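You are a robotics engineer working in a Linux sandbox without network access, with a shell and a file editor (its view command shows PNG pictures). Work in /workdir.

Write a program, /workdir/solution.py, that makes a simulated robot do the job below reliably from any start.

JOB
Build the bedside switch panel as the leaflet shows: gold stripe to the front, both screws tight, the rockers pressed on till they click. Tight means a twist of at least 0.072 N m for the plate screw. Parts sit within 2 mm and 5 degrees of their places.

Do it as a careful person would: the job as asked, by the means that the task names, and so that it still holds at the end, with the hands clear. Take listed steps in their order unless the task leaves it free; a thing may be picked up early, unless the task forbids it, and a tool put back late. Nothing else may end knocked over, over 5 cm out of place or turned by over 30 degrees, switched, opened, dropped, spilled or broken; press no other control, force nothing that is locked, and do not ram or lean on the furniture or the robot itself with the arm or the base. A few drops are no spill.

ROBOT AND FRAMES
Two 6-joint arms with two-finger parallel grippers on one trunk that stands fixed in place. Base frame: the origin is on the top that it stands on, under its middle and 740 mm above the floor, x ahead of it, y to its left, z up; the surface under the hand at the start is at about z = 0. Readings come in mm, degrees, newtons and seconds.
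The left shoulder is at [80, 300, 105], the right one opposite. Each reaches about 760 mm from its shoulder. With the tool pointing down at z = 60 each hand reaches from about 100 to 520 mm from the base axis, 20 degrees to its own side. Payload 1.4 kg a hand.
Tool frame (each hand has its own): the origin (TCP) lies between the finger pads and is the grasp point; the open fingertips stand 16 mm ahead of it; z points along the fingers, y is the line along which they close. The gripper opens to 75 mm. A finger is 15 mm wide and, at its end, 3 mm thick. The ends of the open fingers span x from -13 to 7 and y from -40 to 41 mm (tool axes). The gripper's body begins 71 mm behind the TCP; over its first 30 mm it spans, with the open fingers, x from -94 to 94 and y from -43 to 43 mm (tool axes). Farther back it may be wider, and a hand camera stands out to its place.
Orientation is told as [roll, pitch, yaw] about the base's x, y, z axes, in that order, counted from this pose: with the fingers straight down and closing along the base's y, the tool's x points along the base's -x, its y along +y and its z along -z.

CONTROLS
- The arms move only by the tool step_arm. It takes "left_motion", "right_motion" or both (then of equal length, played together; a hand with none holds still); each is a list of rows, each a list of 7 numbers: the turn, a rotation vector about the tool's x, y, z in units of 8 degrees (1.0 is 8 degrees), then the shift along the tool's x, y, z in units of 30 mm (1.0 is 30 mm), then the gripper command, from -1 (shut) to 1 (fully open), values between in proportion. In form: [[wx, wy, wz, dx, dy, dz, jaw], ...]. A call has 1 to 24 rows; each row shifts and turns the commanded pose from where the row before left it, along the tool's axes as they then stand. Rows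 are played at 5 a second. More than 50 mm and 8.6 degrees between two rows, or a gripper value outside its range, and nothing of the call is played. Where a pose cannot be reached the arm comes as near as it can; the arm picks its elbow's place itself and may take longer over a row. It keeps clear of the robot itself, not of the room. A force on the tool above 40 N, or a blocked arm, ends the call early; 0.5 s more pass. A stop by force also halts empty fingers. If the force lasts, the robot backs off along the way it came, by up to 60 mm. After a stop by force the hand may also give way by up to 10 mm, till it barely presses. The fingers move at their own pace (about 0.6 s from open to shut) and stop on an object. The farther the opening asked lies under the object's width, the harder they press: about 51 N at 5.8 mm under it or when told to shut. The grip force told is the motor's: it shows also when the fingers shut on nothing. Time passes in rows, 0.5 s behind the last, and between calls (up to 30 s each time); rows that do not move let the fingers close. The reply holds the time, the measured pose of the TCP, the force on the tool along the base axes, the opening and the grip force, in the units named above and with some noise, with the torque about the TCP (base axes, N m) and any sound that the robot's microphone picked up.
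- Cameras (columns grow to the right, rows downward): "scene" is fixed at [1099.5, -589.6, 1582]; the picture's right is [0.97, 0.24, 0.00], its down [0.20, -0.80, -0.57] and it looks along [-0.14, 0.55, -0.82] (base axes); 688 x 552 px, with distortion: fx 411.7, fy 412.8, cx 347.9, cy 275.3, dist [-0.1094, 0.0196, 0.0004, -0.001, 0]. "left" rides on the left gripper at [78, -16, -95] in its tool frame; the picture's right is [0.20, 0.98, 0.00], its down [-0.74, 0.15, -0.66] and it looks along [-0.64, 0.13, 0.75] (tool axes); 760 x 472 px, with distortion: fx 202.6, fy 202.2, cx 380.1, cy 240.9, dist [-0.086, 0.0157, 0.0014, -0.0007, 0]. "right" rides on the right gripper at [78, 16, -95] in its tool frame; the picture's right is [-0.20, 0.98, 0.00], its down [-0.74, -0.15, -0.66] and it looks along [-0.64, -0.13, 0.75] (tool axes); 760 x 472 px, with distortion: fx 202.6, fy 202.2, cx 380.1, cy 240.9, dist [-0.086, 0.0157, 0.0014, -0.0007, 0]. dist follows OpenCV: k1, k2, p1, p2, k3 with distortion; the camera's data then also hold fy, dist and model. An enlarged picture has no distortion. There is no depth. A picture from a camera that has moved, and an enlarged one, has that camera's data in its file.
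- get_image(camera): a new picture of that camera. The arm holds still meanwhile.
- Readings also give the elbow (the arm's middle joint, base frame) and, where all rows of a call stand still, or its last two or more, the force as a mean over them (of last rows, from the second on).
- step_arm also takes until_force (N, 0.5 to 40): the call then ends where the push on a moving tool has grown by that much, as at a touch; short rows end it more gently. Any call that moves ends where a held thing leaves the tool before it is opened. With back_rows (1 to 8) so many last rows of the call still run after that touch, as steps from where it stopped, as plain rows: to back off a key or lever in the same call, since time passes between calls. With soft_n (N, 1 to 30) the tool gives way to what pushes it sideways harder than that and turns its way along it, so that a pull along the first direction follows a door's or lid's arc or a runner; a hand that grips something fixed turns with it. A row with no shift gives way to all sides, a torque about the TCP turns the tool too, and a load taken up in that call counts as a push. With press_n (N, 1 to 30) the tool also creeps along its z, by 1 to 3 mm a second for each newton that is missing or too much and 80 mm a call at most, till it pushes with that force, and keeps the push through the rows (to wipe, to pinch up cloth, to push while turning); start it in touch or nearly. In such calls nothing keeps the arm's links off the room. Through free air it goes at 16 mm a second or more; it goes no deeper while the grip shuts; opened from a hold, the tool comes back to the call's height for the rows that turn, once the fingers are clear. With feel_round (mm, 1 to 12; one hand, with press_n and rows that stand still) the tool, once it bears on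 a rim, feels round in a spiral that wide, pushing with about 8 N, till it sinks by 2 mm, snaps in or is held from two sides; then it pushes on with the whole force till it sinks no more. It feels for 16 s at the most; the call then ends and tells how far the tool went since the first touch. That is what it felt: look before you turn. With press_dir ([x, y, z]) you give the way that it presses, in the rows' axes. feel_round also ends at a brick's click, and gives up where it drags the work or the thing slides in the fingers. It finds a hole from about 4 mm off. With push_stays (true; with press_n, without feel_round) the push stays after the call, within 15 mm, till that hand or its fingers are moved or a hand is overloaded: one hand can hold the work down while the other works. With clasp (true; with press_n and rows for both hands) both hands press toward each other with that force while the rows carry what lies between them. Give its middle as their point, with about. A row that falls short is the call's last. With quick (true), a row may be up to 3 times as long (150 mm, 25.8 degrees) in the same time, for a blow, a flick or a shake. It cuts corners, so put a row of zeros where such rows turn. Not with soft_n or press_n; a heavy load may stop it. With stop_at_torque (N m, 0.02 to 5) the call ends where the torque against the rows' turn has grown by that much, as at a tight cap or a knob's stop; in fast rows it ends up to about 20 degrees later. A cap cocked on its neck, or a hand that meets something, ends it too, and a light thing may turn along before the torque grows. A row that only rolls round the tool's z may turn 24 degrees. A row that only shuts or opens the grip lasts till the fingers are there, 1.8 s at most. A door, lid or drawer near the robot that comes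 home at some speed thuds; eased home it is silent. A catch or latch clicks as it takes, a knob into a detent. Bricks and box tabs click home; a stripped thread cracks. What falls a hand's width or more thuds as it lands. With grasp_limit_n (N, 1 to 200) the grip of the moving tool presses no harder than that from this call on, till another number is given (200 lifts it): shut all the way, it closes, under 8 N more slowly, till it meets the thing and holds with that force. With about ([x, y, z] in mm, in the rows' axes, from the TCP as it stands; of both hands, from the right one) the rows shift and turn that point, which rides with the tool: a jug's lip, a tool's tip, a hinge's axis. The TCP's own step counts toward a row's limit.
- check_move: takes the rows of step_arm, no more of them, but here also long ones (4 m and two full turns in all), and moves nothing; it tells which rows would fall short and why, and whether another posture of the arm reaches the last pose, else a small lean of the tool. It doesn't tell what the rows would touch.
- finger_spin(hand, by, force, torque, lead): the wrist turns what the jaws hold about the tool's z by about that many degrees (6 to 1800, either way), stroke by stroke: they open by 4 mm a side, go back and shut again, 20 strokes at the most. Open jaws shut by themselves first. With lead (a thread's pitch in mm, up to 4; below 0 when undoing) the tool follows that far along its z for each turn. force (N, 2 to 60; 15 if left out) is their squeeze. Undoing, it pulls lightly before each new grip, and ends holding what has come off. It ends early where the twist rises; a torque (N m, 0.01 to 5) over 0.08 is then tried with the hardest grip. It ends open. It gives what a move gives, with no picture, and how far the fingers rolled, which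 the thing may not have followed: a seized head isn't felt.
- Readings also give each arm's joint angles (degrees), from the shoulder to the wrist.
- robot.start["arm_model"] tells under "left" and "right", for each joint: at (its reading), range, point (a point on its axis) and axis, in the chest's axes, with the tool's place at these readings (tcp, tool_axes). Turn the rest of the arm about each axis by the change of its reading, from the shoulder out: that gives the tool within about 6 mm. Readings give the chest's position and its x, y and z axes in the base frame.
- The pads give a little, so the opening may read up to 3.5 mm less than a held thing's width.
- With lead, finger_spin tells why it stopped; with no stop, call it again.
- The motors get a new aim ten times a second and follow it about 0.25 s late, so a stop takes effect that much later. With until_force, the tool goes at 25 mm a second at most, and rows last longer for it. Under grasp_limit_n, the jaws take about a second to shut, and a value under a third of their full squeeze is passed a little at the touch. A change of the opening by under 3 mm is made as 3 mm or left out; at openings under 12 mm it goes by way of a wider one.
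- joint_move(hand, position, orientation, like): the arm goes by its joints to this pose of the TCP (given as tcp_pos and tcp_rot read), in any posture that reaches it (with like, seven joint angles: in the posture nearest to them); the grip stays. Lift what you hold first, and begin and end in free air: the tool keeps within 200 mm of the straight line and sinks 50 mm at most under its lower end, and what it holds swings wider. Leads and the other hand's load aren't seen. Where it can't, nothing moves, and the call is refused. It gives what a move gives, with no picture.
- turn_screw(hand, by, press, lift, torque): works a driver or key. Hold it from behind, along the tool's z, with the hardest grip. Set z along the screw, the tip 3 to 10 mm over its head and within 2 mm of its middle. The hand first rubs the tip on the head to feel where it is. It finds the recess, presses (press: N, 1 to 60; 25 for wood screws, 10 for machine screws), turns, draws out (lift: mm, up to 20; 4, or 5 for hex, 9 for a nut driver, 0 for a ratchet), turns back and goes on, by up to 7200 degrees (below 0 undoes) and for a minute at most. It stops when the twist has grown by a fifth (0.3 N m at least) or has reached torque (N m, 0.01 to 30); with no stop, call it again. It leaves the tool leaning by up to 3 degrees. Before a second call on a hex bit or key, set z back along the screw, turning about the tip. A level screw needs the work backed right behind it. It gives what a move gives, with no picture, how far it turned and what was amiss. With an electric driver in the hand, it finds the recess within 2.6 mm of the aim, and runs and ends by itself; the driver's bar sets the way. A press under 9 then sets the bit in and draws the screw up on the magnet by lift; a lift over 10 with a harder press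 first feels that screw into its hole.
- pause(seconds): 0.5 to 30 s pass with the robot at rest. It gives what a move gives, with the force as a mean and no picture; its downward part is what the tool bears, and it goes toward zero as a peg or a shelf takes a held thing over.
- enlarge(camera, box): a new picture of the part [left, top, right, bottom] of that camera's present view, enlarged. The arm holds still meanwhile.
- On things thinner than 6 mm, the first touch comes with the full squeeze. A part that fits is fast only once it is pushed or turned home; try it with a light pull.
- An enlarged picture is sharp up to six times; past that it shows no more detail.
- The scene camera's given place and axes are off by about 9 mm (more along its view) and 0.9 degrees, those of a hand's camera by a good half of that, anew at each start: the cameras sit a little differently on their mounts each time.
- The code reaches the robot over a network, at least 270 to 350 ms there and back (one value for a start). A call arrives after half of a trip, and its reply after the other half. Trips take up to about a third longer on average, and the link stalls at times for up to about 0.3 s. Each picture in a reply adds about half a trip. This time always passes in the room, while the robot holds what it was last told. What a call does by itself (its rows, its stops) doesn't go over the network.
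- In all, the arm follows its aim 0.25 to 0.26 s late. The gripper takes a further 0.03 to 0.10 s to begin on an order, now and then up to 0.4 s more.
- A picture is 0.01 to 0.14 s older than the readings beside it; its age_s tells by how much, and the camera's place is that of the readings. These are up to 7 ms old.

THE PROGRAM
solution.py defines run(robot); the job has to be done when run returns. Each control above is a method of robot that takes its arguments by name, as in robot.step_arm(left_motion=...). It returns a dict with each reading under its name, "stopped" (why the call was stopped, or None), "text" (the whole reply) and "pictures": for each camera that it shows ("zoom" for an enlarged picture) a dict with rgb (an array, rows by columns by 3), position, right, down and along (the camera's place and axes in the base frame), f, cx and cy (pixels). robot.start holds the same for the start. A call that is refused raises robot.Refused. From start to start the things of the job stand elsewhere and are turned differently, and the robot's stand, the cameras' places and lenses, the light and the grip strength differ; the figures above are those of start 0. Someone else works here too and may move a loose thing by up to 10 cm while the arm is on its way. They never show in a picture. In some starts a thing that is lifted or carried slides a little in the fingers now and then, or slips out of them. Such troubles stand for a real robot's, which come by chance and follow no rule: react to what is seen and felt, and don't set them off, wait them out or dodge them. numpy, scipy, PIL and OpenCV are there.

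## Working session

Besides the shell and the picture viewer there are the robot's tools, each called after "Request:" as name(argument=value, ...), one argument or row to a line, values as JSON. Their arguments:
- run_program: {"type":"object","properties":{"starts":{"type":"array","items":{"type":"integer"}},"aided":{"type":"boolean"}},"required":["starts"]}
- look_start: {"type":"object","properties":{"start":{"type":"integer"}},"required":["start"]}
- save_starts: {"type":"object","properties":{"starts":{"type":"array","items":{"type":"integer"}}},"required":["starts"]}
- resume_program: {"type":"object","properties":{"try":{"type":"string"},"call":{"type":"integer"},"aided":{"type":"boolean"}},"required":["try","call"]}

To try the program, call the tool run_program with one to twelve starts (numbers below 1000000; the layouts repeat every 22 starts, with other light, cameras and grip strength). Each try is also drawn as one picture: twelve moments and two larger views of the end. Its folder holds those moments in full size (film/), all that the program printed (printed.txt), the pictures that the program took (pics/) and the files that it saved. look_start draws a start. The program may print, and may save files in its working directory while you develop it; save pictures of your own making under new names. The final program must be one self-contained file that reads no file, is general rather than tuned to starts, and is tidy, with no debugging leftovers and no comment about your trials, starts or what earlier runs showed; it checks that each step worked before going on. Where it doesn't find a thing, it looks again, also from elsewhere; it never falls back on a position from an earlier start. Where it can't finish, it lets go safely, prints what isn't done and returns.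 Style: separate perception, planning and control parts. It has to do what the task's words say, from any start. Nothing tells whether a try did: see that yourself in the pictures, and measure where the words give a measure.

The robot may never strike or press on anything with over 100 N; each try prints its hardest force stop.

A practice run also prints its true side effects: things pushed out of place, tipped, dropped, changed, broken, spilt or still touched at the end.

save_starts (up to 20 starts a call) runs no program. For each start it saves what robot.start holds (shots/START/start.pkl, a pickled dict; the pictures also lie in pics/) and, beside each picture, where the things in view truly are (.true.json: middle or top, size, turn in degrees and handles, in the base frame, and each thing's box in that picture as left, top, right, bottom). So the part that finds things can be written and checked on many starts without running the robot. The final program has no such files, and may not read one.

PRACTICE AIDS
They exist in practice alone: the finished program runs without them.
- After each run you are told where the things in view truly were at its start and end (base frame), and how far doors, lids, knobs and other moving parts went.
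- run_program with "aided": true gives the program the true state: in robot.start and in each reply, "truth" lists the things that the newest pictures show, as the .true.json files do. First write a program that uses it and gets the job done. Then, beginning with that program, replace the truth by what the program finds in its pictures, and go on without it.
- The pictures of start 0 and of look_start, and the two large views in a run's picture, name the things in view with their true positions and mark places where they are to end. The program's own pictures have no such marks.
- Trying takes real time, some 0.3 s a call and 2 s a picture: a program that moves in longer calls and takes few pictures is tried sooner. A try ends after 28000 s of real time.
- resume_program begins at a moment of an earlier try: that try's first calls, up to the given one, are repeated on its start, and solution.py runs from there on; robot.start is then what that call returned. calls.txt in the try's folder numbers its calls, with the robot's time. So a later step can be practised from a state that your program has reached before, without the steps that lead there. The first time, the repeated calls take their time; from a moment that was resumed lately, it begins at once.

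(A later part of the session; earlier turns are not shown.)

```bash
cd /workdir; wc -l src/*.py tmp/x*.py
```

```text
  190 src/arm.py
  118 src/calib.py
   21 src/devlog.py
  170 src/geom.py
  120 src/parts.py
  105 src/plan.py
  328 src/vision.py
   22 tmp/x0.py
   23 tmp/x1.py
 1097 total
```

```bash
cd /workdir; cat src/geom.py src/arm.py
```

```text
import heapq
import itertools
import time

import cv2
import numpy as np
from scipy import ndimage
from scipy.optimize import least_squares
from scipy.spatial import ConvexHull
from scipy.spatial.transform import Rotation

# ======================================================================================
# Geometry and kinematics (mm and degrees; poses are 4 x 4 matrices)
# ======================================================================================

DOWN = np.diag([-1.0, 1.0, -1.0])
X, Y, Z = np.eye(3)


def unit(v):
    return v / (np.linalg.norm(v, axis=-1, keepdims=True) + 1e-12)


def dot(a, b):
    return np.einsum("...i,...i->...", a, b)


def rot(axis, degrees):
    """Rotation matrix about a coordinate axis ('x', 'y' or 'z')."""
    c, s = np.cos(np.radians(degrees)), np.sin(np.radians(degrees))
    i, j = {"x": (1, 2), "y": (2, 0), "z": (0, 1)}[axis]
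    R = np.eye(3)
    R[i, i], R[i, j], R[j, i], R[j, j] = c, -s, s, c
    return R


def from_rotvec(degrees):
    return cv2.Rodrigues(np.radians(np.asarray(degrees, float)))[0]


def rotvec(R):
    return np.degrees(Rotation.from_matrix(R[:3, :3]).as_rotvec())


def pose(p=(0, 0, 0), R=None):
    T = np.eye(4)
    T[:3, 3] = p
    if R is not None:
        T[:3, :3] = R
    return T


def flat_pose(x, y, z, yaw):
    return pose((x, y, z), rot("z", yaw))


def inv(T):
    return pose(-T[:3, :3].T @ T[:3, 3], T[:3, :3].T)


def apply(T, points):
    return np.asarray(points, float) @ T[:3, :3].T + T[:3, 3]


def shifted(T, d):
    return pose(T[:3, 3] + d, T[:3, :3])


def yaw_of(T):
    return np.degrees(np.arctan2(T[1, 0] - T[0, 1], T[0, 0] + T[1, 1]))


def tilt_of(T):
    return np.degrees(np.arccos(np.clip(abs(T[2, 2]), 0, 1)))


def wrap(degrees, period=360.0):
    return (degrees + period / 2) % period - period / 2


def twist(T):
    """Shift and rotation vector of a pose, as six numbers."""
    return np.r_[T[:3, 3], rotvec(T)]


def from_twist(v):
    return pose(v[:3], from_rotvec(v[3:]))


def blend(A, B, t):
    """The pose at fraction t of the straight way from A to B."""
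    turn = rotvec(A[:3, :3].T @ B[:3, :3])
    return pose(A[:3, 3] + t * (B[:3, 3] - A[:3, 3]), A[:3, :3] @ from_rotvec(t * turn))


def reading_pose(position, angles):
    return pose(position, rot("z", angles[2]) @ rot("y", angles[1]) @ rot("x", angles[0]) @ DOWN)


def reading_angles(T):
    return Rotation.from_matrix(T[:3, :3] @ DOWN).as_euler("xyz", degrees=True)


class Kinematics:
    """One arm: base turn, shoulder, elbow, wrist pitch, wrist swing and tool roll."""

    LOW = np.array([-148.0, -88.0, 2.0, -88.0, 2.0, -118.0])
    HIGH = np.array([173.0, 118.0, 175.0, 88.0, 178.0, 118.0])
    MASSES = np.array([0.0, 1.5, 1.0, 0.35, 0.0, 0.7])
    SHOULDER = (20.0, 105.0)
    UPPER, FORE, WRIST, HAND, OFFSET = 264.0, (245.0, 60.0), 74.0, 166.3, 44.0

    def __init__(self, side):
        self.sign = 1.0 if side == "left" else -1.0
        self.base = np.array([60.0, 300.0 * self.sign, 0.0])

    def frames(self, q):
        """Point and axis of each joint, and the tool's pose."""
        s = self.sign
        R1 = rot("z", -s * q[0])
        R2 = R1 @ rot("y", q[1])
        R3 = R2 @ rot("y", q[2] - 90)
        R4 = R3 @ rot("y", q[3] - 90)
        R5 = R4 @ rot("x", s * (q[4] - 90))
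        R6 = R5 @ rot("z", s * q[5])
        p2 = self.base + R1 @ [self.SHOULDER[0], 0, self.SHOULDER[1]]
        p3 = p2 + R2[:, 2] * self.UPPER
        p4 = p3 + R3 @ [self.FORE[0], 0, self.FORE[1]]
        p5 = p4 - R4[:, 2] * self.WRIST
        tcp = p5 + R6 @ [-self.OFFSET, 0, -self.HAND]
        points = np.array([self.base, p2, p3, p4, p5, p5])
        axes = np.array([-s * R1[:, 2], R1[:, 1], R1[:, 1], R1[:, 1], s * R4[:, 0], s * R5[:, 2]])
        return points, axes, pose(tcp, R6 @ DOWN)

    def forward(self, q):
        return self.frames(q)[2]

    def gravity(self, q):
        """Rough torque of the links' weight on each joint, in N m."""
        points, axes, tool = self.frames(q)
        centres = np.array([points[1], (points[1] + 2 * points[2]) / 3, (points[2] + 2 * points[3]) / 3,
                            points[4], points[4], apply(tool, (-38, 0, -100))])
        pulls = np.cumsum((self.MASSES[:, None] * centres)[::-1], 0)[::-1] - np.cumsum(self.MASSES[::-1])[::-1, None] * points
        return dot(np.cross(pulls, (0, 0, -0.00981)), axes)

    def inverse(self, T):
        """Joint angles (elbow up) and the reach left over in mm, negative when out of reach."""
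        s = self.sign
        x, z = T[:3, 0], T[:3, 2]
        p5 = T[:3, 3] - self.OFFSET * x - self.HAND * z - self.base
        heading = np.arctan2(p5[1], p5[0])
        out = np.array([np.cos(heading), np.sin(heading), 0.0])
        side = np.array([-out[1], out[0], 0.0])
        lean = np.arctan2(z @ out, -z[2])
        swing = np.arcsin(np.clip(z @ side, -1, 1))
        axis5 = np.cos(lean) * out + [0, 0, np.sin(lean)]
        roll = np.arctan2(np.cross(axis5, -x) @ -z, axis5 @ -x)
        r = p5 @ out - self.WRIST * np.sin(lean) - self.SHOULDER[0]
        h = p5[2] + self.WRIST * np.cos(lean) - self.SHOULDER[1]
        fore, span = np.hypot(*self.FORE), np.hypot(r, h)
        bend = np.arccos(np.clip((span ** 2 - self.UPPER ** 2 - fore ** 2) / (2 * self.UPPER * fore), -1, 1))
        q2 = np.arctan2(r, h) - np.arctan2(fore * np.sin(bend), self.UPPER + fore * np.cos(bend))
        q3 = bend + np.arctan2(self.FORE[1], self.FORE[0])
        q = np.degrees([-s * heading, q2, q3, np.pi - lean - q2 - q3, np.pi / 2 + s * swing, s * roll])
        return q, self.UPPER + fore - span

    def margin(self, T):
        """Room left at this pose, in degrees, to the nearest joint limit or the stretched elbow."""
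        q, spare = self.inverse(T)
        return min((q - self.LOW).min(), (self.HIGH - q).min(), (spare - 8.0) * 0.7)


# ======================================================================================
# Control: one arm with its camera
# ======================================================================================


class Trouble(Exception):
    """A step did not go as it should."""


class Shot:
    """Pictures taken from one posture of an arm."""

    def __init__(self, q, lag, pictures):
        self.q, self.lag, self.pictures, self.camera = q, lag, pictures, None


class Arm:
    """Moves in true poses: it allows for the calibration and leads each joint through its friction."""

    FRICTION = np.array([0.42, 1.5, 0.9, 0.9, 0.9, 0.9])
    STIFFNESS = np.radians([80.0, 80.0, 80.0, 10.0, 10.0, 10.0])
    LEAST_STEP = np.array([0.08, 0.08, 0.15, 0.05, 0.07, 0.12])

    def __init__(self, robot, side):
        self.robot, self.side = robot, side
        self.kinematics = Kinematics(side)
        self.body = Body(self.kinematics)
        self.note(robot.start)
        self.frame = Picture(robot.start["pictures"][side])
        self.calibration = Calibration(self.kinematics, inv(self.kinematics.forward(self.q)) @ self.frame.told)
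        self.survey = Survey(self.calibration)
        self.command, self.in_step, self.opening = self.q, False, self.width
        self.leads = np.array([-self.FRICTION, self.FRICTION])
        self.load = np.zeros((0, 4))

    def note(self, reply):
        def reading(name):
            return reply[f"{self.side}_{name}"]
        self.q = self.kinematics.inverse(reading_pose(reading("tcp_pos"), reading("tcp_rot")))[0]
        self.width, self.force = reading("width"), np.array(reading("wrist_force"))
        self.stopped, self.text = reply.get("stopped"), reply.get("text", "")

    @property
    def lag(self):
        return self.command - self.q

    @property
    def tool(self):
        return self.calibration.tool(self.q, self.lag)

    # ---- pictures

    def aim(self, shot):
        """Place a shot's pictures by the present calibration."""
        tool = self.calibration.tool(shot.q, shot.lag)
        shot.camera = tool @ self.calibration.lens
        for picture in shot.pictures:
            picture.pose, picture.hidden_by = shot.camera, [(hand_shape(max(self.width, 0)), tool)]
        return shot

    def look(self, *regions):
        """One picture for each region: an enlargement round its points, or the whole view for None."""
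        pictures = []
        self.frame.pose = self.tool @ self.calibration.lens
        for points in regions:
            if points is None:
                data = self.robot.get_image(camera=self.side)["pictures"][self.side]
            else:
                uv = self.frame.project(points)
                low = np.clip(uv.min(0) - 3, 0, self.frame.size - 40)
                high = np.clip(uv.max(0) + 3, low + 40, self.frame.size)
                data = self.robot.enlarge(camera=self.side, box=[int(v) for v in (*low, *high)])["pictures"]["zoom"]
            pictures.append(Picture(data))
        self.q = self.kinematics.inverse(pictures[-1].told @ inv(self.calibration.mount))[0]
        return self.aim(Shot(self.q, self.lag, pictures))

    # ---- commands

    def resume(self):
        """Make the commanded pose known again; the hand must be in free air."""
        if not self.in_step:
            T = self.kinematics.forward(self.q)
            self.command = self.q
            self.note(self.robot.joint_move(hand=self.side, position=T[:3, 3].tolist(),
                                            orientation=reading_angles(T).tolist()))
            self.in_step = True

    def send(self, commands, **options):
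        """Play commanded joint angles, one row each or as many as their step needs. False if it was stopped."""
        rows, last = [], self.command
        for q in commands:
            a, b = self.kinematics.forward(last), self.kinematics.forward(q)
            v = twist(inv(a) @ b)
            count = int(max(np.linalg.norm(v[:3]) / 46, np.linalg.norm(v[3:]) / 8.2)) + 1
            for i in range(count):
                v = twist(inv(blend(a, b, i / count)) @ blend(a, b, (i + 1) / count))
                rows.append([*(v[3:] / 8).tolist(), *(v[:3] / 30).tolist(), float(np.clip(self.opening / 37.5 - 1, -1, 1))])
            last = q
        for part in np.array_split(np.array(rows), -(-len(rows) // 24)):
            self.note(self.robot.step_arm(**{f"{self.side}_motion": part.tolist()}, **options))
            if self.stopped:
                self.command, self.in_step = self.q, False
                return False
        self.command = last
        return True

    def drive(self, path, speed, **options):
        """Follow joint angles at about `speed` mm a row, slowing toward the end."""
        path = np.vstack([self.q, path])
        length = row_cost(self.kinematics, path)
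        marks, step = [length[-1]], min(speed, 2.0)
        while marks[-1] > step:
            marks.append(marks[-1] - step)
            step = min(speed, 2.2 * step, max(marks[-1] / 1.6, 6.0))
        lead, at, commands, run = self.lag, self.q.copy(), [], np.zeros(6)
        for mark in marks[::-1]:
            q = np.array([np.interp(mark, length, column) for column in path.T])
            step = (q - at) * (np.abs(q - at) > self.LEAST_STEP)
            lead = np.where(step == 0, lead, self.leads[(step > 0) * 1, range(6)])
            run = np.where(step * run < 0, step, run + step)
            at = np.where(np.abs(run) > self.LEAST_STEP, q, at)
            commands.append(np.clip(at + lead, Kinematics.LOW - 1, Kinematics.HIGH + 1))
        done = self.send(commands + commands[-1:], **options)
        for j in np.flatnonzero(done & (np.abs(run) > 1.5) & (np.abs(self.lag - lead) < 0.6)):
            self.leads[int(run[j] > 0), j] += 0.25 * (self.lag[j] - lead[j])
        return done

    def travel(self, T, obstacles, speed=36.0):
        """Go to a pose through free air."""
        self.resume()
        error = self.calibration.error(self.q, np.zeros(6))

        def room(q):
            return self.body.clearance(q + error, max(self.width, self.opening), obstacles, self.load, self.calibration.seat)
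        way = find_way(self.q, self.calibration.joints(T), room)
        if way is None:
            raise Trouble(f"the {self.side} arm has no free way")
        if not self.drive(way, speed):
            raise Trouble(f"the {self.side} arm {self.stopped}")

    def glide(self, T, speed=8.0, **options):
        """Go straight to a pose."""
        here = self.calibration.tool(self.q)
        count = int(np.linalg.norm(T[:3, 3] - here[:3, 3]) / 8) + 2
        way = np.array([self.calibration.joints(blend(here, T, t)) for t in np.linspace(0, 1, count)])
        return self.drive(way[1:], speed, **options)

    def miss(self, T, point):
        """Shift of a point of the tool, and turn, that are still to go."""
        here = self.tool
        return np.r_[apply(T, point) - apply(here, point), rotvec(T[:3, :3] @ here[:3, :3].T)]

    def jacobian(self, point):
        pivots, axes, tool = self.kinematics.frames(self.q + self.calibration.error(self.q, self.lag))
        return turning(pivots, axes, apply(tool, point))

    def trim(self, T, tolerance, point=np.zeros(3), tries=5):
        """Close in on a pose with small steps of as few joints as will do; the wrist's joints step best."""
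        tolerance = np.asarray(tolerance, float)
        for _ in range(tries):
            miss = self.miss(T, point) / tolerance
            if np.abs(miss).max() < 1:
                return True
            J = self.jacobian(point) / tolerance[:, None]
            risk = (np.linalg.norm(J, axis=0) * (0.3, 0.12, 0.25, 0.08, 0.08, 0.08)) ** 2
            best, least = None, np.inf
            for chosen in map(np.flatnonzero, itertools.product((0, 1), repeat=6)):
                if len(chosen):
                    step = np.zeros(6)
                    step[chosen] = np.linalg.lstsq(J[:, chosen], miss, rcond=None)[0]
                    cost = ((J @ step - miss) ** 2).sum() + risk[chosen].sum()
                    if cost < least:
                        best, least = step, cost
            way = np.sign(best)
            lead = way * np.maximum(np.abs(self.leads[(best > 0) * 1, range(6)]), way * self.lag)
            ready = np.where(way == 0, self.command, self.q + 0.8 * lead)
            goal = np.where(way == 0, self.command, self.q + lead + best)
            if not self.send([ready, (ready + goal) / 2, goal, goal]):
                return False
        return np.abs(self.miss(T, point) / tolerance).max() < 1

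    def bias(self, force, point=np.zeros(3)):
        """How far the command must lead the joints for a point of the tool to push with this force."""
        return self.jacobian(point)[:3].T @ force * (0.18 / np.pi) / self.STIFFNESS

    def fingers(self, opening, **options):
        self.opening = opening
        return self.send([self.command] * 2, **options)
```

```bash
cd /workdir; cat src/vision.py
```

```text
# ======================================================================================
# Perception: pictures, edge models and fitting
# ======================================================================================


class Picture:
    """A picture with its lens. `told` is the camera's pose as read, `pose` as best known."""

    def __init__(self, data):
        self.rgb = np.ascontiguousarray(data["rgb"])
        self.size = np.array(self.rgb.shape[1::-1])
        self.focal = np.array([data["f"], data.get("fy", data["f"])], float)
        self.centre = np.array([data["cx"], data["cy"]], float)
        self.dist = np.array(data.get("dist", np.zeros(5)), float)
        u, _, vt = np.linalg.svd(np.array([data["right"], data["down"], data["along"]], float).T)
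        self.told = pose(data["position"], u @ vt)
        self.pose = self.told
        self.hidden_by = []
        self.smooth = cv2.GaussianBlur(self.rgb.astype(np.float32), (0, 0), 0.7)
        self._maps = {}

    def project(self, points):
        """Pixels of base-frame points; far outside the picture for points behind the lens."""
        c = (np.asarray(points, float) - self.pose[:3, 3]) @ self.pose[:3, :3]
        depth = np.maximum(c[..., 2], 1e-3)
        x, y = c[..., 0] / depth, c[..., 1] / depth
        if self.dist.any():
            k1, k2, p1, p2, _ = self.dist
            r2 = np.minimum(x * x + y * y, 12.0)
            gain = 1 + r2 * (k1 + k2 * r2)
            x, y = x * gain + 2 * p1 * x * y + p2 * (r2 + 2 * x * x), y * gain + p1 * (r2 + 2 * y * y) + 2 * p2 * x * y
        return np.clip(np.stack([x, y], -1) * self.focal + self.centre, -2e4, 2e4)

    def rays(self, uv):
        """Base-frame directions through these pixels."""
        K = np.array([[self.focal[0], 0, self.centre[0]], [0, self.focal[1], self.centre[1]], [0, 0, 1]])
        stop = (cv2.TERM_CRITERIA_COUNT, 30, 0)
        xy = cv2.undistortPointsIter(np.asarray(uv, float).reshape(-1, 1, 2), K, self.dist, None, None, stop)[:, 0]
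        return unit(np.c_[xy, np.ones(len(xy))] @ self.pose[:3, :3].T)

    def on_level(self, uv, z):
        d = self.rays(uv)
        return self.pose[:3, 3] + d * ((z - self.pose[2, 3]) / np.minimum(d[:, 2:], -1e-3))

    def inside(self, uv, rim=3):
        return ((uv >= rim) & (uv <= self.size - 1 - rim)).all(-1)

    def read(self, uv):
        """Colours at an array of pixels."""
        flat = np.asarray(uv, np.float32).reshape(-1, 2)
        rows = np.resize(flat, (-(-len(flat) // 1024), 1024, 2))
        values = cv2.remap(self.smooth, rows, None, cv2.INTER_LINEAR, borderMode=cv2.BORDER_REPLICATE)
        return values.reshape(-1, 3)[:len(flat)].reshape(np.shape(uv)[:-1] + (3,))

    def clear(self, points, others=()):
        """Which points lie in the picture with nothing known in front of them."""
        ok = self.inside(self.project(points))
        for shape, T in list(self.hidden_by) + list(others):
            back = inv(T)
            ok[ok] = ~shape.hides(apply(back, points[ok]), apply(back, self.pose[:3, 3]))
        return ok

    def edge_maps(self, spread):
        """Edge strength (0 to 1) for each of 12 directions, widened by `spread` pixels."""
        if spread not in self._maps:
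            shrink = max(1, spread // 2)
            img = cv2.resize(self.smooth, None, fx=1 / shrink, fy=1 / shrink, interpolation=cv2.INTER_AREA)
            gx, gy = (cv2.Sobel(img, cv2.CV_32F, i, 1 - i, scale=0.125) for i in (1, 0))
            xx, xy, yy = (cv2.blur(dot(a, b), (3, 3)) for a, b in ((gx, gx), (gx, gy), (gy, gy)))
            level = cv2.blur(img.mean(2), (5, 5)) + 25.0
            reach = max(1, round(spread / shrink))
            maps = []
            for a in np.arange(12) * np.pi / 12:
                c, s = np.cos(a), np.sin(a)
                across = np.sqrt(np.maximum(c * c * xx + 2 * c * s * xy + s * s * yy, 0))
                along = np.sqrt(np.maximum(s * s * xx - 2 * c * s * xy + c * c * yy, 0))
                g = (np.maximum(across - 1.8 * along, 0) / level).astype(np.float32)
                g = cv2.dilate(g / (g + 0.06), np.ones((2 * reach - 1,) * 2, np.uint8))
                maps.append(np.pad(cv2.GaussianBlur(g, (0, 0), 0.6 * reach), 1))
            self._maps[spread] = shrink, np.array(maps)
        return self._maps[spread]


class Shape:
    """A thing's edges and the convex solids that hide what lies behind them."""

    def __init__(self):
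        self.edges = np.zeros((0, 14))
        self.solids = []
        self.corners = np.zeros((0, 3))

    def line(self, a, b, n1, n2=None, fillet=0.0, weight=1.0):
        """An edge between faces with these normals; a painted line has only one."""
        row = np.r_[a, b, n1, n1 if n2 is None else n2, fillet, weight]
        self.edges = np.vstack([self.edges, row])
        return self

    def solid(self, points):
        points = np.asarray(points, float)
        planes = np.unique(ConvexHull(points).equations.round(5), axis=0)
        self.solids.append(planes)
        self.corners = np.vstack([self.corners, points])
        return self

    def cuboid(self, xs, ys, zs):
        return self.solid([[x, y, z] for x in xs for y in ys for z in zs])

    def rim(self, xs, ys, z, face=Z, out=1, fillet=0.0, weight=1.0, gap=0.5):
        """A level rectangle of edges: out is 1 round a block, -1 round an opening, 0 for paint."""
        for side, y in zip((-1, 1), ys):
            self.line((xs[0] + gap, y, z), (xs[1] - gap, y, z), face, side * out * Y if out else None, fillet, weight)
        for side, x in zip((-1, 1), xs):
            self.line((x, ys[0] + gap, z), (x, ys[1] - gap, z), face, side * out * X if out else None, fillet, weight)
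        return self

    def block(self, xs, ys, zs, fillet=0.0, corner=None, weight=1.0, foot=0.3, filled=True):
        corner = fillet if corner is None else corner
        self.rim(xs, ys, zs[1], Z, 1, fillet, weight, corner + 0.5)
        if foot:
            self.rim(xs, ys, zs[0], -Z, 1, 0.0, weight * foot, corner + 0.5)
        if zs[1] - zs[0] > 2 * fillet + 3:
            for i, x in zip((-1, 1), xs):
                for j, y in zip((-1, 1), ys):
                    self.line((x, y, zs[0] + 0.5), (x, y, zs[1] - fillet - 0.5), i * X, j * Y, corner, weight)
        return self.cuboid(xs, ys, zs) if filled else self

    def circle(self, centre, radius, face=Z, out=0, fillet=0.0, weight=1.0, count=16):
        for a in np.arange(count) * 2 * np.pi / count:
            radial, along = np.array([np.cos(a), np.sin(a), 0]), np.array([-np.sin(a), np.cos(a), 0])
            middle, half = centre + radius * radial, along * radius * np.pi / count * 0.7
            self.line(middle - half, middle + half, face, out * radial if out else None, fillet, weight)
        return self

    def rod(self, x, y, zs, radius, weight=1.0):
        """An upright cylinder, seen by its two outlines."""
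        for a, b in (zs, zs[::-1]):
            self.line((x, y, a), (x, y, b), np.zeros(3), None, radius, weight)
        ring = [(x + radius * np.cos(a), y + radius * np.sin(a)) for a in np.arange(8) * np.pi / 4]
        return self.solid([(*p, z) for p in ring for z in zs])

    def add(self, other, T=np.eye(4), weight=1.0):
        """Join another shape, standing at pose T in this one's frame."""
        e, R = other.edges, T[:3, :3]
        if weight:
            moved = np.c_[apply(T, e[:, 0:3]), apply(T, e[:, 3:6]), e[:, 6:9] @ R.T, e[:, 9:12] @ R.T,
                          e[:, 12], e[:, 13] * weight]
            self.edges = np.vstack([self.edges, moved])
        for planes in other.solids:
            normals = planes[:, :3] @ R.T
            self.solids.append(np.c_[normals, planes[:, 3] - normals @ T[:3, 3]])
        self.corners = np.vstack([self.corners, apply(T, other.corners)])
        return self

    def hides(self, points, eye, slack=0.12):
        """Whether the way from each point to the eye leads through a solid."""
        hidden = np.zeros(len(points), bool)
        for planes in self.solids:
            start = points @ planes[:, :3].T + planes[:, 3] + slack
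            rate = (eye - points) @ planes[:, :3].T
            t = -start / np.where(np.abs(rate) < 1e-9, 1e-9, rate)
            enter = np.where(rate < 0, t, 0).max(1, initial=0)
            leave = np.where(rate >= 0, t, 1).min(1, initial=1)
            hidden |= enter < leave
        return hidden

    def outline(self, index, fraction, eye):
        """Points, directions and weights of edge samples as they show from the eye."""
        e = self.edges[index]
        n1, n2, fillet = e[:, 6:9], e[:, 9:12], e[:, 12:13]
        along = unit(e[:, 3:6] - e[:, 0:3])
        points = e[:, 0:3] + fraction[:, None] * (e[:, 3:6] - e[:, 0:3])
        view = unit(eye - points)
        f1, f2 = dot(n1, view), dot(n2, view)
        is_rod, is_paint = ~n1.any(1), dot(n1, n2) > 0.99
        crease = (np.minimum(f1, f2) > 0) & ~is_paint
        sideways = unit(np.cross(along, view))
        sideways *= np.where(is_rod | (dot(sideways, n1 + n2) > 0), 1, -1)[:, None]
        bulge = np.where(crease[:, None], unit(n1 + n2), sideways)
        points = points + fillet * (bulge - (n1 + n2))
        weight = e[:, 13] * (is_rod | (np.maximum(f1, f2) > 0.08)) * np.where(crease & (fillet[:, 0] > 0.4), 0.25, 1)
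        return points, along, weight, points + fillet * (n1 + n2 + is_rod[:, None] * 0.1 * bulge) * 0.6

    def samples(self, T, pic, step, others=()):
        """Edge samples about `step` pixels apart that the picture shows of this shape at pose T."""
        a, b = self.edges[:, 0:3], self.edges[:, 3:6]
        distance = np.linalg.norm(apply(T, (a + b) / 2) - pic.pose[:3, 3], axis=1)
        length = np.linalg.norm(b - a, axis=1) * pic.focal[0] / np.maximum(distance, 60)
        count = np.clip(np.round(length / step), 1, 200).astype(int)
        index = np.repeat(np.arange(len(a)), count)
        fraction = (np.arange(len(index)) - np.repeat(np.cumsum(count) - count, count) + 0.5) / count[index]
        eye = apply(inv(T), pic.pose[:3, 3])
        _, _, weight, outer = self.outline(index, fraction, eye)
        ok = weight > 0
        ok[ok] = pic.clear(apply(T, outer[ok]), others)
        ok[ok] = ~self.hides(outer[ok], eye)
        return index[ok], fraction[ok], np.minimum(length / step, 1)[index[ok]]


class Trace:
    """The visible edge samples of a shape in one picture."""

    def __init__(self, shape, T, pic, step=6.0, others=()):
        self.pic = pic
        self.index, self.fraction, share = shape.samples(T, pic, step, others)
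        local, along, weight, _ = shape.outline(self.index, self.fraction, apply(inv(T), pic.pose[:3, 3]))
        self.points, self.weight = apply(T, local), weight * share
        self.uv = pic.project(self.points)
        self.slope = np.stack([pic.project(self.points + 0.1 * a) - self.uv for a in np.eye(3)], -1) * 10
        tangent = unit(np.einsum("nij,nj->ni", self.slope, along @ T[:3, :3].T))
        self.normal = np.c_[-tangent[:, 1], tangent[:, 0]]

    def motion(self, centre):
        """Pixel motion (n x 2 x 6) for shifts in mm and turns in degrees about the centre."""
        turn = np.cross((self.points - centre)[:, None, :], self.slope) * np.pi / 180
        return np.concatenate([self.slope, turn], 2)

    def peaks(self, reach, keep=4):
        """Offsets along the normals, and strengths from 0 to 1, of the picture's edges near each sample."""
        steps = np.arange(-reach - 2, reach + 3)
        line = self.uv[:, None] + steps[:, None] * self.normal[:, None]
        tangent = np.c_[self.normal[:, 1], -self.normal[:, 0]][:, None]
        colours = sum(self.pic.read(line + t * tangent) for t in (-2, -1, 0, 1, 2)) / 5
        slope = np.linalg.norm(colours[:, 2:] - colours[:, :-2], axis=2) / 2
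        level = ndimage.uniform_filter1d(colours.mean(2), 5, axis=1)[:, 2:-2] + 25.0
        before, here, after = slope[:, :-2], slope[:, 1:-1], slope[:, 2:]
        strength = np.maximum(here - 0.8, 0) / level * ((here > before) & (here >= after))
        strength *= self.pic.inside(line[:, 2:-2], 1)
        offset = steps[2:-2] + 0.5 * (before - after) / np.minimum(before - 2 * here + after, -1e-6)
        best = np.argsort(-strength, axis=1)[:, :keep]
        strength = np.take_along_axis(strength, best, 1)
        return np.take_along_axis(offset, best, 1), strength / (strength + 0.05)


class Fit:
    """A fitted pose, its covariance (shift, then turn, base axes) and the share of edges that were found."""

    def __init__(self, T, covariance, support, amount):
        self.pose, self.covariance, self.support, self.amount = T, covariance, support, amount


def nudged(T, v):
    """T shifted, and turned about its own origin, along the base axes."""
    return pose(T[:3, 3] + v[:3], from_rotvec(v[3:]) @ T[:3, :3])


def difference(T, T0):
    return np.r_[T[:3, 3] - T0[:3, 3], rotvec(T[:3, :3] @ T0[:3, :3].T)]


def refine(shape, T, pics, sigma, others=(), prior=None, widths=(4.0, 2.0, 1.0)):
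    """Pull a shape's pose onto the edges of the pictures. sigma says how far it may lie from the prior."""
    prior = T if prior is None else prior
    sigma = np.asarray(sigma, float)
    stiffness = np.diag(sigma ** -2.0) if sigma.ndim == 1 else np.linalg.inv(sigma)
    normal, support, amount = stiffness, 0.0, 0.0
    for width in widths:
        traces = [t for t in (Trace(shape, T, p, 6.0, others) for p in pics) if len(t.uv)]
        if not traces:
            break
        offsets, strengths = map(np.vstack, zip(*(t.peaks(int(2.5 * width) + 1) for t in traces)))
        J = np.vstack([np.einsum("ni,nij->nj", t.normal, t.motion(T[:3, 3])) for t in traces])
        weight = np.concatenate([t.weight for t in traces])
        away, v = difference(T, prior), np.zeros(6)
        for w in np.linspace(width, 0.65 * width, 6):
            misfit = offsets - (J @ v)[:, None]
            belief = strengths * np.exp(-0.5 * (misfit / w) ** 2)
            belief /= belief.sum(1, keepdims=True) + 0.3
            trust = weight * belief.sum(1) / (3.0 * w * w)
            target = (belief * offsets).sum(1) / (belief.sum(1) + 1e-9)
            normal = J.T @ (J * trust[:, None]) + stiffness
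            v = np.linalg.solve(normal, J.T @ (trust * target) - stiffness @ away)
        T = nudged(T, v)
        hit = (strengths * np.exp(-0.5 * ((offsets - (J @ v)[:, None]) / 1.2) ** 2)).max(1)
        support, amount = weight @ hit / weight.sum(), weight.sum()
    return Fit(T, np.linalg.inv(normal), support, amount)


def lattice(**ranges):
    """All combinations of offsets; each of x, y, z, roll, pitch, yaw is given as (reach, step)."""
    axes = []
    for name in ("x", "y", "z", "roll", "pitch", "yaw"):
        reach, step = ranges.get(name, (0, 1))
        n = int(np.ceil(reach / step - 1e-6))
        axes.append(np.arange(-n, n + 1) * step)
    return np.stack(np.meshgrid(*axes, indexing="ij"), -1).reshape(-1, 6)


def score_offsets(shape, T, pics, offsets, blur, others=(), most=260):
    """How well the shape's edges meet the pictures' edges, for each small offset from T; blur in mm."""
    total, amount = np.zeros(len(offsets)), 1e-6
    for pic in pics:
        trace = Trace(shape, T, pic, 8.0, others)
        if len(trace.uv) < 4:
            continue
        pick = np.linspace(0, len(trace.uv) - 1, min(most, len(trace.uv))).astype(int)
        scale = np.median(np.linalg.norm(trace.slope, axis=(1, 2))) / np.sqrt(2)
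        shrink, maps = pic.edge_maps(int(np.clip(round(blur * scale), 1, 10)))
        motion = (trace.motion(T[:3, 3])[pick] / shrink).astype(np.float32)
        uv = ((trace.uv[pick] + 0.5) / shrink + 1).astype(np.float32)
        turn = np.round(np.arctan2(trace.normal[pick, 1], trace.normal[pick, 0]) * 12 / np.pi).astype(int) % 12
        weight = trace.weight[pick] * len(trace.uv) / len(pick)
        for i in range(0, len(offsets), 4000):
            chunk = offsets[i:i + 4000].astype(np.float32)
            u = np.clip(uv[:, 0] + chunk @ motion[:, 0].T, 0, maps.shape[2] - 1).astype(int)
            v = np.clip(uv[:, 1] + chunk @ motion[:, 1].T, 0, maps.shape[1] - 1).astype(int)
            total[i:i + 4000] += maps[turn, v, u] @ weight
        amount += weight.sum()
    return total / amount


def best_apart(offsets, scores, count, apart):
    """Indices of the best-scoring offsets that lie at least `apart` (six numbers) from one another."""
    scores, chosen = scores.copy(), []
    while len(chosen) < count and np.isfinite(scores.max()):
        chosen.append(int(scores.argmax()))
        scores[(np.abs(offsets - offsets[chosen[-1]]) <= apart).all(1)] = -np.inf
    return chosen


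def locate(shape, T, pics, offsets, blur, sigma, others=(), tries=3):
    """Search the offsets round T, refine the best few and return the best fit."""
    scores = score_offsets(shape, T, pics, offsets, blur, others)
    apart = np.r_[[1.6 * blur] * 3, [4.0] * 3]
    fits = [refine(shape, nudged(T, offsets[i]), pics, sigma, others, prior=T)
            for i in best_apart(offsets, scores, tries, apart)]
    return max(fits, key=lambda fit: fit.support)
```

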